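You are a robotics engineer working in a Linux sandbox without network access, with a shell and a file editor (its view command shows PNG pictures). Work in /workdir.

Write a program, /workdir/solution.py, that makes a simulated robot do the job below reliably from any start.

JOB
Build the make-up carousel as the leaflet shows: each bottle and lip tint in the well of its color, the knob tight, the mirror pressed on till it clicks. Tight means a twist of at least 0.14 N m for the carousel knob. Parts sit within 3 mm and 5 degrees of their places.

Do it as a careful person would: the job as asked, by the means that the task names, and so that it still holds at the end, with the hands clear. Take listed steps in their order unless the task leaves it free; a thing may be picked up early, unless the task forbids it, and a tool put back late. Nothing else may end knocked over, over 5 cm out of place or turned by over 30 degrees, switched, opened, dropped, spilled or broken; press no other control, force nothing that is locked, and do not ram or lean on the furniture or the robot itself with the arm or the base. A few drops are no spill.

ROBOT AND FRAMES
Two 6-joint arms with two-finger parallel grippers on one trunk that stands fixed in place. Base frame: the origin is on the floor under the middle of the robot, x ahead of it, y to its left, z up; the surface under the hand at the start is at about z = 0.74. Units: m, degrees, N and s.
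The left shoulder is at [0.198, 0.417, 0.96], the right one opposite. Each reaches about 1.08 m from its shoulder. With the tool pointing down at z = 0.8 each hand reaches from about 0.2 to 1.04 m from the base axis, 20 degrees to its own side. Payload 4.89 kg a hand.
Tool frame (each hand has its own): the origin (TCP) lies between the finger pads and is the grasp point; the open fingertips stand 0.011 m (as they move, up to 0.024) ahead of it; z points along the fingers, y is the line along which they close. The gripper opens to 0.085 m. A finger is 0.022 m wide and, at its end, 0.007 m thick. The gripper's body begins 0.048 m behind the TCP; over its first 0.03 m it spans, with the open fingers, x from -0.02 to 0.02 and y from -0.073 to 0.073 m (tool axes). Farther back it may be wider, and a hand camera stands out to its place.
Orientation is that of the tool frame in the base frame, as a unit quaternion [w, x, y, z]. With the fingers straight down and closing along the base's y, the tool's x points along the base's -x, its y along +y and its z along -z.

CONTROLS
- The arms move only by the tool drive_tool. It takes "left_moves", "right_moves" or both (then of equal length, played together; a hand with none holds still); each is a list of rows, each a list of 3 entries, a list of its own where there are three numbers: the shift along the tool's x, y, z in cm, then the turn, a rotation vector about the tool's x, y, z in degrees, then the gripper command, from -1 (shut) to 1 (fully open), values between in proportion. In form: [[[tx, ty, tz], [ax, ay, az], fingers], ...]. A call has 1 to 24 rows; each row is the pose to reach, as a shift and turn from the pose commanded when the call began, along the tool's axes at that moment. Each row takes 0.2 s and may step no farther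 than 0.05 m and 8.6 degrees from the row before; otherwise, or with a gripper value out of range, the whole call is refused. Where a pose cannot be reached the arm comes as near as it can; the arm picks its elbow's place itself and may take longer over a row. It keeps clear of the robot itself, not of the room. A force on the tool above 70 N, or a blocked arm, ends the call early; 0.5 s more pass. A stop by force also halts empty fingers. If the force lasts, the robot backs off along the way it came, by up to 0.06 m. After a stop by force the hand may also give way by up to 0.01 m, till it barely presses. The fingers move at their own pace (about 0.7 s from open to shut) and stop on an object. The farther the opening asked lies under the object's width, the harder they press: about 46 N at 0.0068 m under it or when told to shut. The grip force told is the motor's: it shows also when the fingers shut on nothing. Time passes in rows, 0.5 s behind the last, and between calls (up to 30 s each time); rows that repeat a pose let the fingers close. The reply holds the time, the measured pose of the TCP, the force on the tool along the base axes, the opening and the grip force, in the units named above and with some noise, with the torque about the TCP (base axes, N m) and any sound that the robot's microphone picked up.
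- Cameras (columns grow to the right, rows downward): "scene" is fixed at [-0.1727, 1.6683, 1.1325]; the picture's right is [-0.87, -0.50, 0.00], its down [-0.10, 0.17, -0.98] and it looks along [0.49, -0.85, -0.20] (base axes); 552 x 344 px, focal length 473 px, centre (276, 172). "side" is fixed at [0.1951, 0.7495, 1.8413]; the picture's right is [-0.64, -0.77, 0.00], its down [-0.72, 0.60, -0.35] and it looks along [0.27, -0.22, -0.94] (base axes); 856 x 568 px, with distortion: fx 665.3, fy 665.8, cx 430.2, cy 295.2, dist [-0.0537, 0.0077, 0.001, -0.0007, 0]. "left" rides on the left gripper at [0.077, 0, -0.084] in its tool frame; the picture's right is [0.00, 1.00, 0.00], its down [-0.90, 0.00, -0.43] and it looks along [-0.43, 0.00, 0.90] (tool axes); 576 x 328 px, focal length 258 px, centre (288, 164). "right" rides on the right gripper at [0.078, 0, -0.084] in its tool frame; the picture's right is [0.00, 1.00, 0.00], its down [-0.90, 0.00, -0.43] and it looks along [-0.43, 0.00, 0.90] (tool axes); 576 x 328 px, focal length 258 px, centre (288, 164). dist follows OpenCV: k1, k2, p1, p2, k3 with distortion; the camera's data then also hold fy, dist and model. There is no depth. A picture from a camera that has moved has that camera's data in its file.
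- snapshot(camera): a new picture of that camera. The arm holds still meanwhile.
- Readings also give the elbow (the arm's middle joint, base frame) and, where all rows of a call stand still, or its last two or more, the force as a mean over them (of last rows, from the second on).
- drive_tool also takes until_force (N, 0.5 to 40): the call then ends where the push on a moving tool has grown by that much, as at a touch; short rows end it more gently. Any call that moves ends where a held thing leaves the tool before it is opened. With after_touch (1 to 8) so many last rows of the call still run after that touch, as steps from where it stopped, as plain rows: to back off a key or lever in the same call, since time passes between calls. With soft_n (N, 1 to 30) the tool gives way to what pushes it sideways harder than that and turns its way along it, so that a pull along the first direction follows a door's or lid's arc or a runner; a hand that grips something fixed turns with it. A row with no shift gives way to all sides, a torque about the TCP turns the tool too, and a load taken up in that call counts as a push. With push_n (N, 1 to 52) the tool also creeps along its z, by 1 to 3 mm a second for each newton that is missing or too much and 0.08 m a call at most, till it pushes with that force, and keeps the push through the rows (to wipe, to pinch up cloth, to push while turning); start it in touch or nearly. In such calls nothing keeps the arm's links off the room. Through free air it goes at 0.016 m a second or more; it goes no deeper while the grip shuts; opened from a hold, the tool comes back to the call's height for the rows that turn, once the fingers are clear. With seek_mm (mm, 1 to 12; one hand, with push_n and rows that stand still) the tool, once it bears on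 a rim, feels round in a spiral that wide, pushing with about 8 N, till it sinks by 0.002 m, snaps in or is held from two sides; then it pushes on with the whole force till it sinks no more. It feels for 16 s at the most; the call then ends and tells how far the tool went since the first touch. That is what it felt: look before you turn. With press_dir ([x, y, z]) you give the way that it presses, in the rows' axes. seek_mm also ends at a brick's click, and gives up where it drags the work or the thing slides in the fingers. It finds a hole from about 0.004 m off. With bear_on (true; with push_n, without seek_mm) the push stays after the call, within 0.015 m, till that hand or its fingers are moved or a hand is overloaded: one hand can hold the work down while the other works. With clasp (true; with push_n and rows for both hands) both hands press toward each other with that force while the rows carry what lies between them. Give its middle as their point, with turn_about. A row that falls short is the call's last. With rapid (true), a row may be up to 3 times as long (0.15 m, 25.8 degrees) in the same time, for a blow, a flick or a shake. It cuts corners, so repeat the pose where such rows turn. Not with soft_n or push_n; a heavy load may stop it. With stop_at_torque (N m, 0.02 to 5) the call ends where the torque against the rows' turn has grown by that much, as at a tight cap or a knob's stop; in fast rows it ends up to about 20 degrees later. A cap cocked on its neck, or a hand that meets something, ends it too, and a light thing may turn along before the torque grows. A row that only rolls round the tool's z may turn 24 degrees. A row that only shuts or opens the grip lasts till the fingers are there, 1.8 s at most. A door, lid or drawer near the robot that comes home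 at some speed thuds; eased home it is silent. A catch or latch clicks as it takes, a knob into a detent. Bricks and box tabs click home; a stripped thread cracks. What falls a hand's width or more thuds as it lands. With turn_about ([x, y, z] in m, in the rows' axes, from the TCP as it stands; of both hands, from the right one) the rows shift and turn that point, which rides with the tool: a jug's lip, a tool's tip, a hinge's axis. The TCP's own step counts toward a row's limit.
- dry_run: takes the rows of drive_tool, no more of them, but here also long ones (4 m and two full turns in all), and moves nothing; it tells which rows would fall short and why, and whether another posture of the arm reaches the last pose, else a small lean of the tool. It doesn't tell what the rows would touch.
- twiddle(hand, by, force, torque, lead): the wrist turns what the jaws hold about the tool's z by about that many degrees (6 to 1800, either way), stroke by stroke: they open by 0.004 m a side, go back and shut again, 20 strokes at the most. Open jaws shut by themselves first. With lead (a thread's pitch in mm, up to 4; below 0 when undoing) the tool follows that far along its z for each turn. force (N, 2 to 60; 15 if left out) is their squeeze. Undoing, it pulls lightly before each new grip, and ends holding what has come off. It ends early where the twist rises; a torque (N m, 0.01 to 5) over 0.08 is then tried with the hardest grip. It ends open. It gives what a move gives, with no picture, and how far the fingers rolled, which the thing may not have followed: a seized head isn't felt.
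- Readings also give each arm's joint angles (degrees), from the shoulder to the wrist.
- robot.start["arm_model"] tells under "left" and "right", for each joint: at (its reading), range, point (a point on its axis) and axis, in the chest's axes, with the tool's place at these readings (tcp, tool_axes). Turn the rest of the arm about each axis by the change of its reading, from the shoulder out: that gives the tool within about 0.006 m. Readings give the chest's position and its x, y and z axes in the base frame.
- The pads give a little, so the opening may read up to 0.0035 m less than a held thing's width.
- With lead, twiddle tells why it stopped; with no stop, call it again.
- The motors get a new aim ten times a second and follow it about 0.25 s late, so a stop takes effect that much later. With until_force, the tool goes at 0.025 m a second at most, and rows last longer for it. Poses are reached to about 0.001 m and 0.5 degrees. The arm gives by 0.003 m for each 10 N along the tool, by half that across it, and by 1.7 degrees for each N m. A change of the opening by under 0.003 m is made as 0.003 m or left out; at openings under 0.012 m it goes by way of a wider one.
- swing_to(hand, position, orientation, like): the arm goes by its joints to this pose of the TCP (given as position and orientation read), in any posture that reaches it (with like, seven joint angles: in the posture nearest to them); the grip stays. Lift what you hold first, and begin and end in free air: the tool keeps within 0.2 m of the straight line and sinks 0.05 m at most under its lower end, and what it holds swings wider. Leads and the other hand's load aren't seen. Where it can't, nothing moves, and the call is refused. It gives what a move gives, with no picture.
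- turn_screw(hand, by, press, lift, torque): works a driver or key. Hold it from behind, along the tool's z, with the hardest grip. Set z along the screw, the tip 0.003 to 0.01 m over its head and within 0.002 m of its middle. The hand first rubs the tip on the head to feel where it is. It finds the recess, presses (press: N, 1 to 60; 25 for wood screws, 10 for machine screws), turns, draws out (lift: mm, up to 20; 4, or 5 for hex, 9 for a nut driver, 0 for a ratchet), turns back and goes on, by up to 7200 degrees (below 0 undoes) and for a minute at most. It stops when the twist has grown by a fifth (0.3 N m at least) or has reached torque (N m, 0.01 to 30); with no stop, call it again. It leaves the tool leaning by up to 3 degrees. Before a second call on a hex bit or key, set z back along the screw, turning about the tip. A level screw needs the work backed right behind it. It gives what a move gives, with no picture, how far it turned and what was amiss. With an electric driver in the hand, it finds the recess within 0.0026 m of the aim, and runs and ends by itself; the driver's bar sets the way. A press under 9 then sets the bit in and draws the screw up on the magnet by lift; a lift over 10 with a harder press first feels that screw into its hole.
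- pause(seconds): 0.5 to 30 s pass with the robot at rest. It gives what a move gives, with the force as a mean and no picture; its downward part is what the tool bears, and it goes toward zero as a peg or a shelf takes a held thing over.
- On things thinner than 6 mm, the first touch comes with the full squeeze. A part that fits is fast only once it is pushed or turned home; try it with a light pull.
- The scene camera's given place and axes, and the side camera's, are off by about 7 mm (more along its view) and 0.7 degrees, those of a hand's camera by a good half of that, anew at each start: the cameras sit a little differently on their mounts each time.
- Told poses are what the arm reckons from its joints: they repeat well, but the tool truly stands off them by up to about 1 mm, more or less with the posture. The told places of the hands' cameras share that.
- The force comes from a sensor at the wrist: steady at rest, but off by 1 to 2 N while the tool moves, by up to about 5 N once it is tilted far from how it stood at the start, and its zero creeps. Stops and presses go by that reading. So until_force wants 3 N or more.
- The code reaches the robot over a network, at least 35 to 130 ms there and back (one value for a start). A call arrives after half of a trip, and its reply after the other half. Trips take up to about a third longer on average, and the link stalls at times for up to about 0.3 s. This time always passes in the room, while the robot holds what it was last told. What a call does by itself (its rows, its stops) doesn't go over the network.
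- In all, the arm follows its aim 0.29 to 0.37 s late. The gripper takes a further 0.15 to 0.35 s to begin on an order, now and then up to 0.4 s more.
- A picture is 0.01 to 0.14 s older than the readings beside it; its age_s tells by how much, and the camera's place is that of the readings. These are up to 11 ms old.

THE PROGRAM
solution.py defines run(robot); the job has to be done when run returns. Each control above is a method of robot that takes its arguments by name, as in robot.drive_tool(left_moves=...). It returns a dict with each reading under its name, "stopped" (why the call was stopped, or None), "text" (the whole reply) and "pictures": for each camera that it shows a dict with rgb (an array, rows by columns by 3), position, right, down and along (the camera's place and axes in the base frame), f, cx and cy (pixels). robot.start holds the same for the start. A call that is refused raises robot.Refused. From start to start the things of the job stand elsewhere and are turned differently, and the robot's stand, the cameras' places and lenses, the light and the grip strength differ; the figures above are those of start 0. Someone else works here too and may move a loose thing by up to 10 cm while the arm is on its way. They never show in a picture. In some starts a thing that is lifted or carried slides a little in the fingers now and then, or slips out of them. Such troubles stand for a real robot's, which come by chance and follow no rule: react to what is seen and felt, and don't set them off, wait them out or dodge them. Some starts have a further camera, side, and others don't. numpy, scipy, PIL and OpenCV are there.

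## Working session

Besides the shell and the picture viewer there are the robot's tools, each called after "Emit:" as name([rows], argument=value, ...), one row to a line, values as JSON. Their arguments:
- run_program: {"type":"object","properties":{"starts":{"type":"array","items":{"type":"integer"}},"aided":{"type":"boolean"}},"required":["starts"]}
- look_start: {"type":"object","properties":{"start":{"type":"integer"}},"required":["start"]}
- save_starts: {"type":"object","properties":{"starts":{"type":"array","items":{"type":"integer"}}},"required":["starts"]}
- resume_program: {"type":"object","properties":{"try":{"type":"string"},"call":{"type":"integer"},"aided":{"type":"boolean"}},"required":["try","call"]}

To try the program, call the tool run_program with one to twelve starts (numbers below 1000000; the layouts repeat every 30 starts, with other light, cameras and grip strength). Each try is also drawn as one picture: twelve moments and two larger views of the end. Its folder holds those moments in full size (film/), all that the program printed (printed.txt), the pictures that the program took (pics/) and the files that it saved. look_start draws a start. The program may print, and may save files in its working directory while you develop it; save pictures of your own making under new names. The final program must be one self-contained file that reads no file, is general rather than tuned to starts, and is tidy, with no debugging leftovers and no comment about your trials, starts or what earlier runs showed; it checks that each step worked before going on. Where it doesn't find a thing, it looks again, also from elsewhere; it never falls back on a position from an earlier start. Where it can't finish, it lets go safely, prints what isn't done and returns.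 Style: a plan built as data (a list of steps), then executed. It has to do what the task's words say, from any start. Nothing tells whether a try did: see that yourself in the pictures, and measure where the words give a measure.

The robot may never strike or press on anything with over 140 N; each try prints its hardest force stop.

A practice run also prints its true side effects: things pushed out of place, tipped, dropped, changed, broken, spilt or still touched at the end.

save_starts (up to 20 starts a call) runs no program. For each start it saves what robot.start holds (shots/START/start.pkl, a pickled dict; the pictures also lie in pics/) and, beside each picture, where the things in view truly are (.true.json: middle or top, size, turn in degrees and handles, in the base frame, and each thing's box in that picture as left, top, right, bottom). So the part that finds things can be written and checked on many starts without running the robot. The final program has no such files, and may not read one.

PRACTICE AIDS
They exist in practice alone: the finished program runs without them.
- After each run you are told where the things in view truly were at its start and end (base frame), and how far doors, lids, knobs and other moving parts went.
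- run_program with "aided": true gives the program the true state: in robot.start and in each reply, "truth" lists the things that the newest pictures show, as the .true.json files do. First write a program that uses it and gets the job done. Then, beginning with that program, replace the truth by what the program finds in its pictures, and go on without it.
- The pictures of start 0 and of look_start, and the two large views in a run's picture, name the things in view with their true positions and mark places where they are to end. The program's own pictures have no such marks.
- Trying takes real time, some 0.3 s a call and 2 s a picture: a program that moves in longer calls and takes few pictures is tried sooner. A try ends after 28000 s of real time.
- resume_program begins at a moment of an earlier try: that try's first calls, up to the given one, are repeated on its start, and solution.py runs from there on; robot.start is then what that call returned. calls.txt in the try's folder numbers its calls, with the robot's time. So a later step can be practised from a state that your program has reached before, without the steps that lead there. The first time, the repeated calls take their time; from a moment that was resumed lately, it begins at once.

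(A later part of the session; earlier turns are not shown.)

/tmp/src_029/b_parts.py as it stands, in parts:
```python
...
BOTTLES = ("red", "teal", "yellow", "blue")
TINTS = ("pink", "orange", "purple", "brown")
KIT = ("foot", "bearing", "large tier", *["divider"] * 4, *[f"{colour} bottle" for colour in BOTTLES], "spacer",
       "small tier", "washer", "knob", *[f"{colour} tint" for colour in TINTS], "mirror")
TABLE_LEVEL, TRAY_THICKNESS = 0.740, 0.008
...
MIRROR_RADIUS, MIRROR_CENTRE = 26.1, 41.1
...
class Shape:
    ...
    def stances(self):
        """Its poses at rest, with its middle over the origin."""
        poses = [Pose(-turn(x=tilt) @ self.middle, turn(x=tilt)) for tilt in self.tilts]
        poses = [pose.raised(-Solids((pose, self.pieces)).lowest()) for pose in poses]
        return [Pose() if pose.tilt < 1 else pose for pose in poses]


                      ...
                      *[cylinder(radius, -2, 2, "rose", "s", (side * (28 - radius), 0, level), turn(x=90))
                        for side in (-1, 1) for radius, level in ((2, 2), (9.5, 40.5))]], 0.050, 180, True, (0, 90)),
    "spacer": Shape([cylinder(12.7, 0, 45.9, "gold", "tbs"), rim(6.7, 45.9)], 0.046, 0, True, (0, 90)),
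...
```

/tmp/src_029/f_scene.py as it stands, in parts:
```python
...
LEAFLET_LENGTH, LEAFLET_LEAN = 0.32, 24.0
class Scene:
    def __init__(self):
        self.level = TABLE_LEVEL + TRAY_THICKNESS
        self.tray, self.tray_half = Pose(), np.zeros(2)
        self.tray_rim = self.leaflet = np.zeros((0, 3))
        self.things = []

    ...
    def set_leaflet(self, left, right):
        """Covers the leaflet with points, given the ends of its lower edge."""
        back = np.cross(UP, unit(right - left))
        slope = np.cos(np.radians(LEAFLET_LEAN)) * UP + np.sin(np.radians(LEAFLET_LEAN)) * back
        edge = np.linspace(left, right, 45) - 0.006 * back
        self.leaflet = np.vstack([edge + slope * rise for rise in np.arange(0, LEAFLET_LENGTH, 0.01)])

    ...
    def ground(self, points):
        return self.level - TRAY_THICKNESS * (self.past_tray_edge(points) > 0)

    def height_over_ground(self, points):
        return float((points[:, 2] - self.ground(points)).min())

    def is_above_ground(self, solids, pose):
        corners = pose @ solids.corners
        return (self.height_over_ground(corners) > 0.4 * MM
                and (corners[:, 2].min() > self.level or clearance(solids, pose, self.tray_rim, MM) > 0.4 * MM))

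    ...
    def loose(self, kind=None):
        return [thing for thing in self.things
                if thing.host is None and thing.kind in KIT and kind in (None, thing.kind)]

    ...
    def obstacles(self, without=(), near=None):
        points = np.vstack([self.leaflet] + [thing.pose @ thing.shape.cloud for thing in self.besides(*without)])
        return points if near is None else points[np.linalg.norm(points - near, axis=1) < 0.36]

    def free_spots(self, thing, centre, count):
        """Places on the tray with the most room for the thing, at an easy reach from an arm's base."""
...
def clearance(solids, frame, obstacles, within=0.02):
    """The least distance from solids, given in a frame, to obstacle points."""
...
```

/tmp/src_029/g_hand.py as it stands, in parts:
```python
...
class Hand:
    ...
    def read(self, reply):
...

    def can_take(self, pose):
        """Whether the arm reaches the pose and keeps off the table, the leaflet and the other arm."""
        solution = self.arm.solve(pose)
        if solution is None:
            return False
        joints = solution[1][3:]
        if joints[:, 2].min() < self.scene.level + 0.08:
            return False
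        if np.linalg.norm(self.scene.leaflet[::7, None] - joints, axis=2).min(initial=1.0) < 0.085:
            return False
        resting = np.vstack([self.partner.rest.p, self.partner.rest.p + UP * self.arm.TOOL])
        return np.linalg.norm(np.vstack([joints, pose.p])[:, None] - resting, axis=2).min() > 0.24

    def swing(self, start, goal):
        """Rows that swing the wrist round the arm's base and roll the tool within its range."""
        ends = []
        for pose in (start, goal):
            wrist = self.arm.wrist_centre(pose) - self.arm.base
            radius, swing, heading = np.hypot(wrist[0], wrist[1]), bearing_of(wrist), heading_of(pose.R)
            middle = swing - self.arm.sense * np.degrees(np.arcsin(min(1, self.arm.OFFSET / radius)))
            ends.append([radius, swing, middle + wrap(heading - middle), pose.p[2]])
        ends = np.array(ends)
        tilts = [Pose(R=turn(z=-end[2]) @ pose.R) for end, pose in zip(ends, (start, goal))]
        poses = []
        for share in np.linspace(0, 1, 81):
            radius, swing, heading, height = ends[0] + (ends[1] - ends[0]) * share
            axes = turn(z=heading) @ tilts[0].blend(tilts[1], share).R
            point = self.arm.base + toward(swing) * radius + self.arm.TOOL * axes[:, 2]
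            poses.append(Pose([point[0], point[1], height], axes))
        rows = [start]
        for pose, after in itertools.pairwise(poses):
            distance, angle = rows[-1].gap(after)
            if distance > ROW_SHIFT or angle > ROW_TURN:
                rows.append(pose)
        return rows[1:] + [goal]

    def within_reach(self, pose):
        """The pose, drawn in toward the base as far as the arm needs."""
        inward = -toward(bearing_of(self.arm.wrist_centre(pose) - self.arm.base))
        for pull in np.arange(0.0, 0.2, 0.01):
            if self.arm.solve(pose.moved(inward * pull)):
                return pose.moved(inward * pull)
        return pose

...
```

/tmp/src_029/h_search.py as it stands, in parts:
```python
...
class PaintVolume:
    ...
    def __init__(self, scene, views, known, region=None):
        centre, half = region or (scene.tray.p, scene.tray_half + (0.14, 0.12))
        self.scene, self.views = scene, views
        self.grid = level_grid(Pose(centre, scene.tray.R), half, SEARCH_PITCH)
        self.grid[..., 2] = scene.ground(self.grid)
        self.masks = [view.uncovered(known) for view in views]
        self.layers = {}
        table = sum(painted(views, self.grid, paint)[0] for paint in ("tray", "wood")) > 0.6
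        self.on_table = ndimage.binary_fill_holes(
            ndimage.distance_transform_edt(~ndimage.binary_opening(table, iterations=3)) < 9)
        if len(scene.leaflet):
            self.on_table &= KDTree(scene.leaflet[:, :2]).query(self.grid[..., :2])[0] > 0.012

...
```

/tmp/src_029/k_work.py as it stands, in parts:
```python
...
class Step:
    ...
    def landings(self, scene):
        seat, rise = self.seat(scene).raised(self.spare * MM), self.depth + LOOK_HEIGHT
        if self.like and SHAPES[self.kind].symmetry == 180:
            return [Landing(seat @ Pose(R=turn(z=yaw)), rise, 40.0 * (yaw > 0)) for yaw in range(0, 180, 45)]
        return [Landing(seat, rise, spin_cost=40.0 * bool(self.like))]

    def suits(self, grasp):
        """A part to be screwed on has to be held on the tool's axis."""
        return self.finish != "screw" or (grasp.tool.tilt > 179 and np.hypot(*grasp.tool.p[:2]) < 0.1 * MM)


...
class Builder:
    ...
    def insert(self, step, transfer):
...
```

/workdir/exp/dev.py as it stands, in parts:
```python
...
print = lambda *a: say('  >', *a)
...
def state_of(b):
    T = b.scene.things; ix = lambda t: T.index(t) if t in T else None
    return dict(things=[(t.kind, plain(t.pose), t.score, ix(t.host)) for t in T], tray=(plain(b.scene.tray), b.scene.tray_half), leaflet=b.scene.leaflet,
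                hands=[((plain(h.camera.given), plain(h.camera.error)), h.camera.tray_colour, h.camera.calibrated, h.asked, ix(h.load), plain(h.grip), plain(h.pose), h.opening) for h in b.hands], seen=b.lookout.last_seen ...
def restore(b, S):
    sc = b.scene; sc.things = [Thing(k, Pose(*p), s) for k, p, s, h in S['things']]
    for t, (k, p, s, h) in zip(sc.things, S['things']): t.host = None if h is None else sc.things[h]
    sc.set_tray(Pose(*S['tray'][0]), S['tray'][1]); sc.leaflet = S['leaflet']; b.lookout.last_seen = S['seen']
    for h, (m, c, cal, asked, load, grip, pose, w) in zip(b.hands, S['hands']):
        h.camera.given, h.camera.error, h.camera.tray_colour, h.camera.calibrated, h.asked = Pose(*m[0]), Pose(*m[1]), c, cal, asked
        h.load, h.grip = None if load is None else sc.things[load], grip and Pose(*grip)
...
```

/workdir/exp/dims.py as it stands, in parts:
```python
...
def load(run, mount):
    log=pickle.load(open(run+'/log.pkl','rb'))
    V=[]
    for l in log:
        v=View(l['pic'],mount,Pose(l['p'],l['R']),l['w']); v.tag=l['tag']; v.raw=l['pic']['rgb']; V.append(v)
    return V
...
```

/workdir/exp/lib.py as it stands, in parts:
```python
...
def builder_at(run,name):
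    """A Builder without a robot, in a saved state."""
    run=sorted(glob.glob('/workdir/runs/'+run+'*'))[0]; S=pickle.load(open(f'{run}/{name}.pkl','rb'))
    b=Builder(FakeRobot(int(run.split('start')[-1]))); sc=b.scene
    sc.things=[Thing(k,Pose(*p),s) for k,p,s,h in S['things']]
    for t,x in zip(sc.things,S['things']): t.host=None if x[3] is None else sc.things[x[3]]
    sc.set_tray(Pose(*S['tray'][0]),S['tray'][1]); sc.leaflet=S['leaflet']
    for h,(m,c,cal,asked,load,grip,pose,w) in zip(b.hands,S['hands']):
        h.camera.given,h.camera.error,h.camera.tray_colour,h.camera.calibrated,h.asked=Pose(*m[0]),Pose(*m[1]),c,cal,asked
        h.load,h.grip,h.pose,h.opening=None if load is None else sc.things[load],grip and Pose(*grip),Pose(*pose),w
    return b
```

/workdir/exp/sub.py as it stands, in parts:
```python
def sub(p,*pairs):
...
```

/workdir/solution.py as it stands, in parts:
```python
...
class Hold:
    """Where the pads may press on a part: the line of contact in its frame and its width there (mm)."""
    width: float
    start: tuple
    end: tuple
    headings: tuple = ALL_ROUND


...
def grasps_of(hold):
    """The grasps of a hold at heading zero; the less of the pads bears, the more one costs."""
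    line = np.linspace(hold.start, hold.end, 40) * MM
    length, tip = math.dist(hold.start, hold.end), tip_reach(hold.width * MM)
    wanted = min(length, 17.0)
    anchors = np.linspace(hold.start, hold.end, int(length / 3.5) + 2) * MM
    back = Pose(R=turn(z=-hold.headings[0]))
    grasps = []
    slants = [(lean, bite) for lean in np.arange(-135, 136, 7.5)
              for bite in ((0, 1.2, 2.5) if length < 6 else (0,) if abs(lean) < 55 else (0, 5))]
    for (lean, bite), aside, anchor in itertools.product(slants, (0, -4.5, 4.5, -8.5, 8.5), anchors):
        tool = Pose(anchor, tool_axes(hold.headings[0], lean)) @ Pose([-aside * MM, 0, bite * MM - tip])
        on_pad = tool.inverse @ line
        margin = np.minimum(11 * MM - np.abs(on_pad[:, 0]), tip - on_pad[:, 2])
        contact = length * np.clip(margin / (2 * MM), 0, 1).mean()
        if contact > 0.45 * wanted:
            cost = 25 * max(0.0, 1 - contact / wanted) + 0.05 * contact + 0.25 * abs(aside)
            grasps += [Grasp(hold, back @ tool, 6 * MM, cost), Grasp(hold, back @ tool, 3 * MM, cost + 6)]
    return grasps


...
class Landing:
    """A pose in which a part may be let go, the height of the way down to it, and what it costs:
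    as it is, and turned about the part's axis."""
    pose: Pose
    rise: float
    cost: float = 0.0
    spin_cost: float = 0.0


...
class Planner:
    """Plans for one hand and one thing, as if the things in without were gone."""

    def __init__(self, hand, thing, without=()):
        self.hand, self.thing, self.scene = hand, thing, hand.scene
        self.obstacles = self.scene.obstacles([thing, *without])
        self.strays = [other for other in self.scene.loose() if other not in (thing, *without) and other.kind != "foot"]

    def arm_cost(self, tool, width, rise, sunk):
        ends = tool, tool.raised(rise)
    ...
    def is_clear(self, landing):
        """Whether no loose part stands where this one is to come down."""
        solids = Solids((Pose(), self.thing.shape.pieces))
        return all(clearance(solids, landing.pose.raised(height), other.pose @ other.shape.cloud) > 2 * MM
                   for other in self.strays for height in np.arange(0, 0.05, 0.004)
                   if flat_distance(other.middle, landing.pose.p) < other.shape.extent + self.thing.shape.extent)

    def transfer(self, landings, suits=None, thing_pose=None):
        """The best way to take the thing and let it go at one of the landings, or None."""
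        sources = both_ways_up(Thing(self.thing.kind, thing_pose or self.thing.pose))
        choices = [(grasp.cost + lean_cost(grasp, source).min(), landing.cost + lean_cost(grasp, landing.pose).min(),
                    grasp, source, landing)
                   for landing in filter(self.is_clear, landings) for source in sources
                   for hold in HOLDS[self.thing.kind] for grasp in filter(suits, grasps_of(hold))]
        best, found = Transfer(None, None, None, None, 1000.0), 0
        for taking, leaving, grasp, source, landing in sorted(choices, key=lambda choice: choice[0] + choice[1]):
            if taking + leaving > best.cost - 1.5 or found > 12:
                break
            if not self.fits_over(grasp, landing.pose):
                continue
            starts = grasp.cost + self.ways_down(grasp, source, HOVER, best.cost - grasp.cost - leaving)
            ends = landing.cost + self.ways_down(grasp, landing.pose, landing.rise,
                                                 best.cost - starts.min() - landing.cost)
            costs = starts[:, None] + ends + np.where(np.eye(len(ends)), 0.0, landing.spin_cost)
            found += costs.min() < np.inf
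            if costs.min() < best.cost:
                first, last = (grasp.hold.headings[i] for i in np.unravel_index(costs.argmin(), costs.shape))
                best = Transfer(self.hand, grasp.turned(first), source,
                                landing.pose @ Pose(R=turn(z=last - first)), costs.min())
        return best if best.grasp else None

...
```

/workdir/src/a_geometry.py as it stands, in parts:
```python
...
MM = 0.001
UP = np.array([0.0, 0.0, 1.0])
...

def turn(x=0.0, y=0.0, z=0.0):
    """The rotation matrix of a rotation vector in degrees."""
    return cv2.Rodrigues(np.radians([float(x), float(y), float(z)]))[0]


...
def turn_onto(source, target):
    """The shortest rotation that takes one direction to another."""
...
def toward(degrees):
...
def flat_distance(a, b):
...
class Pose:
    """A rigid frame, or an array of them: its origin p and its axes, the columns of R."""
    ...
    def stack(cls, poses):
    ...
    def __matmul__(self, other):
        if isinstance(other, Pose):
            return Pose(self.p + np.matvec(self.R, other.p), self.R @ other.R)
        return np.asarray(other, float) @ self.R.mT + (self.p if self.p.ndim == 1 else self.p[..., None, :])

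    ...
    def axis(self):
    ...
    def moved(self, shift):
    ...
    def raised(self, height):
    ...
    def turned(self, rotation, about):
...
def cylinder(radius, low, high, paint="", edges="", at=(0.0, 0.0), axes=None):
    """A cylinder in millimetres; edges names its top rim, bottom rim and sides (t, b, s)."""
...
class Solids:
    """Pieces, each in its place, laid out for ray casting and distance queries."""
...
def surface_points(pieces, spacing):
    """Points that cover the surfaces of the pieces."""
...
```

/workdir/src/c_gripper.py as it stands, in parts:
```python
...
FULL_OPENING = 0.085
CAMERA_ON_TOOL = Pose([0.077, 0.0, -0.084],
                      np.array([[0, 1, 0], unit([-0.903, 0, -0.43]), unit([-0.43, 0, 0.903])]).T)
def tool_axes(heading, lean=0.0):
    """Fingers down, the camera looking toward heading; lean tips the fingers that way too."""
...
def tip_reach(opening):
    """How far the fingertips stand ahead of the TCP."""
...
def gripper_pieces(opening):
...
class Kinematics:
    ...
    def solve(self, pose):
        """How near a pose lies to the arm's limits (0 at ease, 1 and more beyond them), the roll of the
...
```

```bash
cd /workdir; cat > src/i_grasp.py <<'EOF'
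# ---------------------------------------------------------------------------
# Choosing how to take a part so that it can also be put in its place
# ---------------------------------------------------------------------------

ALL_ROUND = range(0, 360, 15)
HOVER = 0.06
LEAST_ROOM, AMPLE_ROOM = 1.2 * MM, 8 * MM
# The gap beside each open finger, and what it costs.
GAPS = {6 * MM: 0.0, 3 * MM: 4.0}
SIGHT_LINE = Solids((Pose(CAMERA_ON_TOOL.p, turn_onto(UP, -CAMERA_ON_TOOL.p)), [cylinder(1, 0, 75)]))


@dataclass(frozen=True)
class Hold:
    """Where the pads may press on a part: the line of contact in its frame and its width there (mm)."""
    width: float
    start: tuple
    end: tuple
    headings: tuple = ALL_ROUND
    cost: float = 0.0


def band(width, low, high, headings=ALL_ROUND, cost=0.0):
    return Hold(width, (0, 0, low), (0, 0, high), headings, cost)


def across(width, half_thickness, level, cost=0.0):
    """A hold on two opposite edges of a plate."""
    return Hold(width, (0, -half_thickness, level), (0, half_thickness, level), (90, 270), cost)


HOLDS = {
    "bearing": [band(47.6, 0, 8.6)],
    "large tier": [band(25.2, 14, 33.6)],
    "divider": [band(4, 20, 50, (0, 180)), band(56, 15, 40, (90, 270), 20.0), across(56, 2, 36, 30.0)],
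    "spacer": [band(25.4, 14, 45.9)],
    "small tier": [band(25.6, 14, 37.7)],
    "washer": [band(25.6, -2, 1.5), band(25.6, 0.5, 4, cost=40.0)],
    "knob": [band(29.8, 0, 15.7)],
    "mirror": [across(2 * MIRROR_RADIUS, 2.5, MIRROR_CENTRE)],
    **{f"{colour} bottle": [band(15.7, 35, 61.3)] for colour in BOTTLES},
    **{f"{colour} tint": [band(18, 30, 65.4)] for colour in TINTS},
}


@dataclass(frozen=True, eq=False)
class Grasp:
    """A way to hold a part: the tool's pose in the part's frame."""
    tool: Pose
    width: float
    cost: float


@functools.cache
def grasps_of(hold):
    """The grasps of a hold at heading zero; the less of the pads bears, the more one costs."""
    line = np.linspace(hold.start, hold.end, 40) * MM
    length, tip = math.dist(hold.start, hold.end), tip_reach(hold.width * MM)
    anchors = np.linspace(hold.start, hold.end, int(length / 3.5) + 2) * MM
    back = Pose(R=turn(z=-hold.headings[0]))
    grasps = []
    slants = [(lean, bite) for lean in np.arange(-135, 136, 7.5)
              for bite in ((0, 1.2, 2.5) if length < 6 else (0,) if abs(lean) < 55 else (0, 5))]
    for (lean, bite), aside, anchor in itertools.product(slants, (0, -4.5, 4.5, -8.5, 8.5), anchors):
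        tool = Pose(anchor, tool_axes(hold.headings[0], lean)) @ Pose([-aside * MM, 0, bite * MM - tip])
        on_pad = tool.inverse @ line
        margin = np.minimum(11 * MM - np.abs(on_pad[:, 0]), tip - on_pad[:, 2])
        contact = length * np.clip(margin / (2 * MM), 0, 1).mean()
        if contact > 0.45 * min(length, 17.0):
            cost = hold.cost + 35 * max(0.0, 1 - contact / min(length, 24.0)) + 0.25 * abs(aside)
            grasps.append(Grasp(back @ tool, hold.width * MM, cost))
    return grasps


@functools.cache
def gripper_solids(opening):
    return Solids((Pose(), gripper_pieces(opening)))


@functools.cache
def gripper_core(opening):
    """Points well inside the gripper."""
    shrunk = [replace(piece, half=piece.half - 3 * MM) for piece in gripper_pieces(opening)]
    points = np.vstack([surface_points([piece], 0.015) for piece in shrunk])
    return points[points[:, 2] > -0.13]


def both_ways_up(thing):
    over = thing.pose.turned(thing.pose.R @ turn(x=180) @ thing.pose.R.T, thing.middle)
    return [thing.pose, over][:1 + thing.shape.flips]


@dataclass
class Landing:
    """A pose in which a part may be let go, the height of the way down to it, and what it costs:
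    as it is, and turned about the part's axis."""
    pose: Pose
    rise: float
    cost: float = 0.0
    spin_cost: float = 0.0


@dataclass
class Transfer:
    """How a part that stands at source gets to its goal, and how wide the fingers open at either end."""
    hand: Hand
    grasp: Grasp
    source: Pose
    goal: Pose
    opening: float
    release: float
    cost: float


class Access:
    """What it costs to come straight down to a part in one pose, for each grasp of a hold and each heading.

    The costs are rough at first; settle adds what the room round the gripper costs.
    """
    CELL, CELLS = 3 * MM, 160

    def __init__(self, planner, hold, part, rise, wanted):
        self.planner, self.hand, self.scene = planner, planner.hand, planner.hand.scene
        self.part, self.rise, self.width = part, rise, hold.width * MM
        self.cloud = part @ planner.thing.shape.cloud
        sunk = -self.scene.height_over_ground(self.cloud)
        self.sunk = sunk if sunk > -2 * MM else 0.0
        spins = Pose.stack([Pose(R=turn(z=heading)) for heading in hold.headings])
        self.tools = part @ spins @ Pose.stack([grasp.tool for grasp in grasps_of(hold)])[:, None]
        lean = np.degrees(np.arccos(np.clip(-self.tools.axis[..., 2], -1, 1)))
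        self.costs = np.where((lean < 76) & wanted[:, None], 0.06 * lean + 0.002 * lean ** 2, np.inf)
        self.openings = np.zeros(self.costs.shape)
        for cost_of in (self.arm_cost, self.ground_cost, self.skyline_cost):
            places = np.argwhere(np.isfinite(self.costs))
            for first in range(0, len(places), 500):
                some = tuple(places[first:first + 500].T)
                self.costs[some] += cost_of(self.tools[some])

    def arm_cost(self, tools):
        costs = np.maximum(self.hand.effort(tools), self.hand.effort(tools.raised(self.rise)))
        for shunned in self.hand.shunned:
            costs[(np.linalg.norm(tools.p - shunned.p, axis=1) < 0.03) & ((tools.R * shunned.R).sum((1, 2)) > 2.88)] = np.inf
        return costs

    def ground_cost(self, tools):
        corners = tools.raised(self.sunk) @ gripper_solids(self.width).corners
        return np.where((corners[..., 2] - self.scene.ground(corners)).min(1) > 0.4 * MM, 0.0, np.inf)

    def cells(self, points):
        index = np.round((points - self.part.p)[..., :2] / self.CELL).astype(int) + self.CELLS // 2
        return tuple(np.moveaxis(np.clip(index, 0, self.CELLS), -1, 0))

    @functools.cached_property
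    def skyline(self):
        """The height of the highest thing over each place round the part."""
        points, heights = np.vstack([self.planner.obstacles, self.cloud]), np.zeros([self.CELLS + 1] * 2)
        np.maximum.at(heights, self.cells(points), points[:, 2])
        return np.pad(heights[1:-1, 1:-1], 1)

    def skyline_cost(self, tools):
        core = tools @ gripper_core(self.width + 2 * min(GAPS))
        return np.where((core[..., 2] > self.skyline[self.cells(core)]).all(1), 0.0, np.inf)

    def settle(self, *index):
        """Makes one cost exact, and tells whether it was rough till now."""
        if self.openings[index]:
            return False
        tool, options = self.tools[index], [(np.inf, FULL_OPENING)]
        if self.scene.is_above_ground(gripper_solids(self.width), tool.raised(self.sunk)):
            for gap, cost in GAPS.items():
                opening = self.width + 2 * gap
                if cost < min(options)[0] and all(
                        clearance(gripper_solids(opening), tool.raised(height), self.cloud, 0.003) > 2 * MM
                        for height in (0.0, 0.01, 0.02)):
                    options.append((cost + self.planner.room_cost(tool, self.width, opening, self.rise), opening))
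        cost, self.openings[index] = min(options)
        self.costs[index] += cost
        return True


class Planner:
    """Plans for one hand and one thing, as if the things in without were gone."""

    def __init__(self, hand, thing, without=()):
        self.hand, self.thing, self.scene = hand, thing, hand.scene
        self.obstacles = self.scene.obstacles([thing, *without])
        self.strays = [other for other in self.scene.loose() if other not in (thing, *without) and other.kind != "foot"]

    def room_cost(self, tool, width, opening, rise):
        solids = gripper_solids(opening)
        hull = tool @ solids.corners
        low, high = hull.min(0) - AMPLE_ROOM, hull.max(0) + AMPLE_ROOM + UP * rise
        near = self.obstacles[((self.obstacles > low) & (self.obstacles < high)).all(1)]
        room = clearance(gripper_solids(width), tool, near, AMPLE_ROOM)
        for height in np.arange(0, min(rise, near[:, 2].max(initial=0.0) - low[2]), 0.008):
            if room >= LEAST_ROOM:
                room = min(room, clearance(solids, tool.raised(height), near, AMPLE_ROOM))
        if room < LEAST_ROOM:
            return np.inf
        return 20 * (1 - room / AMPLE_ROOM) ** 2 + 8 * (clearance(SIGHT_LINE, tool, near, 0.004) < 0.003)

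    def is_clear(self, landing):
        """Whether no loose part stands where this one is to come down."""
        solids = Solids((Pose(), self.thing.shape.pieces))
        return all(clearance(solids, landing.pose.raised(height), other.pose @ other.shape.cloud) > 2 * MM
                   for other in self.strays for height in np.arange(0, 0.05, 0.004)
                   if flat_distance(other.middle, landing.pose.p) < other.shape.extent + self.thing.shape.extent)

    @functools.cached_property
    def sources(self):
        return [(hold, Access(self, hold, pose, HOVER, np.ones(len(grasps_of(hold)), bool)))
                for hold in HOLDS[self.thing.kind] for pose in both_ways_up(self.thing)]

    def choices(self, landings, suits):
        """Each grasp that may serve at both ends, behind the least that it can cost."""
        for landing, (hold, start) in itertools.product(filter(self.is_clear, landings), self.sources):
            grasps = grasps_of(hold)
            wanted = np.isfinite(start.costs.min(1)) & [suits(grasp) for grasp in grasps]
            if wanted.any():
                end = Access(self, hold, landing.pose, landing.rise, wanted)
                spin_costs = np.where(np.eye(len(hold.headings)), 0.0, landing.spin_cost) + landing.cost
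                for index in np.flatnonzero(np.isfinite(end.costs.min(1))):
                    extra = spin_costs + grasps[index].cost
                    yield (start.costs[index, :, None] + end.costs[index] + extra).min(), index, hold, start, end, extra

    def transfer(self, landings, suits=lambda grasp: True):
        """The best way to take the thing and let it go at one of the landings, or None."""
        best, limit, checks = None, 1000.0, 0
        for least, index, hold, start, end, extra in sorted(self.choices(landings, suits), key=lambda choice: choice[0]):
            while least < limit and checks < (400 if best else 2000):
                costs = start.costs[index, :, None] + end.costs[index] + extra
                least, (first, last) = costs.min(), np.unravel_index(costs.argmin(), costs.shape)
                if least < limit and (start.settle(index, first) or end.settle(index, last)):
                    checks += 1
                elif least < limit:
                    grasp = replace(grasps_of(hold)[index], tool=start.part.inverse @ start.tools[index, first])
                    best = Transfer(self.hand, grasp, start.part, end.tools[index, last] @ grasp.tool.inverse,
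                                    start.openings[index, first], end.openings[index, last], least)
                    limit = least - 1.0
        return best

    def rests(self):
        """Poses in which the thing can be left on the tray, the most upright first, each with its landings."""
        shape = self.thing.shape
        spots = list(self.scene.free_spots(self.thing, self.hand.arm.base, 2))
        for stance, spot in itertools.product(shape.stances(), spots):
            if stance.tilt < 1:
                rest, squat = Pose(spot), shape.height < 2.2 * shape.radius and not shape.symmetry
                tipped = [rest.turned(turn(*toward(way) * 25), spot) for way in range(0, 360, 90) if squat]
                yield [Landing(rest @ Pose(R=turn(z=yaw)), HOVER) for yaw in range(0, int(shape.symmetry) or 1, 45)] + [
                    Landing(pose.raised(-self.scene.height_over_ground(pose @ shape.cloud)), HOVER, 25.0)
                    for pose in tipped]
            elif stance.tilt > 80:
                for yaw in range(0, 360, 45):
                    yield [Landing(Pose(spot, turn(z=yaw)) @ stance, HOVER, spin_cost=np.inf if shape.symmetry else 0.0)]
EOF
cat > /tmp/e2.py <<'EOF'
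import sys; sys.path.insert(0,'/workdir/exp')
from sub import sub
sub('src/a_geometry.py',
('np.matvec(self.R, other.p)','(self.R @ other.p[..., None])[..., 0]'),
('''        return np.asarray(other, float) @ self.R.mT + (self.p if self.p.ndim == 1 else self.p[..., None, :])''',
'''        origin = self.p if self.p.ndim == 1 else self.p[..., None, :]
        return np.asarray(other, float) @ self.R.swapaxes(-1, -2) + origin'''),
('''def turn(x=0.0''','''def dot(a, b):
    return (a * b).sum(-1)


def turn(x=0.0'''))
sub('src/f_scene.py',
('''        self.tray_rim = self.leaflet = np.zeros((0, 3))
''','''        self.tray_rim = np.zeros((0, 3))
        self.leaflet = KDTree(np.zeros((0, 3)))
'''),
('self.leaflet = np.vstack([edge + slope * rise for rise in np.arange(0, LEAFLET_LENGTH, 0.01)])','self.leaflet = KDTree(np.vstack([edge + slope * rise for rise in np.arange(0, LEAFLET_LENGTH, 0.01)]))'),
('np.vstack([self.leaflet] + [','np.vstack([self.leaflet.data] + ['))
sub('src/h_search.py',('if len(scene.leaflet):','if scene.leaflet.n:'),('KDTree(scene.leaflet[:, :2])','KDTree(scene.leaflet.data[:, :2])'))
s=open('src/g_hand.py').read()
i,j=s.index('    def can_take(self, pose):'),s.index('    def swing(')
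s=s[:i]+'''    def effort(self, pose):
        """What a pose costs the arm: infinite out of reach, or too near the table, the leaflet or the other arm."""
        strain, roll, joints = self.arm.solve(pose)
        resting = np.array([self.partner.rest.p, self.partner.rest.p + UP * self.arm.TOOL])
        points = np.concatenate([joints, pose.p[..., None, :]], -2)
        free = ((strain < 1) & (joints[..., 2].min(-1) > self.scene.level + 0.08)
                & (self.scene.leaflet.query(joints, distance_upper_bound=0.1)[0].min(-1) > 0.08)
                & (np.linalg.norm(points[..., None, :] - resting, axis=-1).min((-1, -2)) > 0.24))
        return np.where(free, 20 * strain ** 2 + np.abs(roll) / 90, np.inf)

    def can_take(self, pose):
        return self.effort(pose) < np.inf

'''+s[j:]
s=s.replace("if self.arm.solve(pose.moved(inward * pull)):","if self.arm.solve(pose.moved(inward * pull))[0] < 1:")
open('src/g_hand.py','w').write(s)
sub('src/b_parts.py',('''for radius, level in ((2, 2), (9.5, 40.5))]], 0.050, 180, True, (0, 90)),''','''for radius, level in ((2, 2), (9.5, 40.5))]], 0.050, 180, tilts=(0, 90)),'''))
sub('exp/lib.py',("sc.leaflet=S['leaflet']","sc.leaflet=KDTree(S['leaflet'])"))
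sub('exp/dev.py',("leaflet=b.scene.leaflet,","leaflet=b.scene.leaflet.data,"),("sc.leaflet = S['leaflet']","sc.leaflet = KDTree(S['leaflet'])"))
EOF
python /tmp/e2.py; cat exp/plan.py; python - <<'EOF'
import json
T=json.load(open('/workdir/shots/6/pics/000_scene.true.json'))
print(T.keys()); print(T['things'][1])
EOF
```

```text
from lib import *
def hands(s,sc):
    rb=FakeRobot(s); L,R=Hand(rb,'left',sc),Hand(rb,'right',sc); L.partner,R.partner=R,L; return L,R
def seats(sc):
    foot=sc.one('foot')
    def on(host,at,z,entry,yaws,drop=0,spin=0): return host,[Landing(host.pose@Pose(np.array([*at,z+drop])*MM,turn(z=y)),(entry-z+30)*MM,c,spin) for y,c in yaws]
    free=[(0,0)]
    yield 'bearing',on(foot,(0,0),17.5,161.5,free)
    yield 'large tier',on(foot,(0,0),26.7,161.5,free)
    big=sc.one('large tier')
    for i in range(4): yield 'divider',on(big,toward(90*i)[:2]*57,PLATE,16.5,[(90*i,0)])
    for c in BOTTLES: yield c+' bottle',on(big,WELLS[c],PLATE,15,free)
    yield 'spacer',on(foot,(0,0),60.5,161.5,free)
    y0=bearing_of(big.pose.R[:,0])-bearing_of(foot.pose.R[:,0])
    yield 'small tier',on(foot,(0,0),106.5,161.5,[(y0,0)],spin=30)
    yield 'washer',on(foot,(0,0),144.5,161.5,free,4)
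    yield 'knob',on(foot,(0,0),146,161.5,free)
    small=sc.one('small tier')
    for c in TINTS: yield c+' tint',on(small,WELLS[c],PLATE,16,free)
    yield 'mirror',on(foot,(0,0),165.5,175.5,[(y0+y,30*(y>0)) for y in (0,45,90,135)])
if __name__=='__main__':
  for s in eval(sys.argv[1]):
    V,T=detected(s); sc=scene_of(V); sc.things=[t for t in T if t.kind!='peg']; L,R=hands(s,sc); txt=[]; t00=time.time()
    for kind,(host,lands) in seats(sc):
        t0=time.time(); th=sc.loose(kind)[0]
        suits=(lambda g:g.tool.tilt>179 and np.hypot(*g.tool.p[:2])<1e-4) if kind=='knob' else (lambda g:True)
        tr=Planner(L,th).transfer(lands,suits)
        if tr is None:
            txt.append('%s NONE(t%.0f d%.2f %.0fs)'%(kind,th.pose.tilt,flat_distance(th.pose.p,L.arm.base),time.time()-t0)); th.pose=lands[0].pose
        else:
            g=tr.grasp; lean=-np.degrees(np.arcsin(g.tool.R[2,0]))
            if len(sys.argv)>2 or tr.cost>float(25) or time.time()-t0>6: txt.append('%s c%.0f/%.0f l%.0f z%.0f g%.0f %.0fs'%(kind,tr.cost,g.cost,lean,(g.tool@(UP*tip_reach(g.width)))[2]*1e3,g.gap*1e3,time.time()-t0))
            th.pose=tr.goal
        th.host=host
    print(s,'%.0fs'%(time.time()-t00),'; '.join(txt),flush=True)
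dict_keys(['time_s', 'things'])
{'name': 'turntable bearing', 'centre': [0.748, 0.122, 0.752], 'size': [0.048, 0.048, 0.009], 'yaw': -36.0, 'tilt': 0, 'foot_top_z': [0.748, 0.757], 'box': [255, 255, 283, 271]}
```

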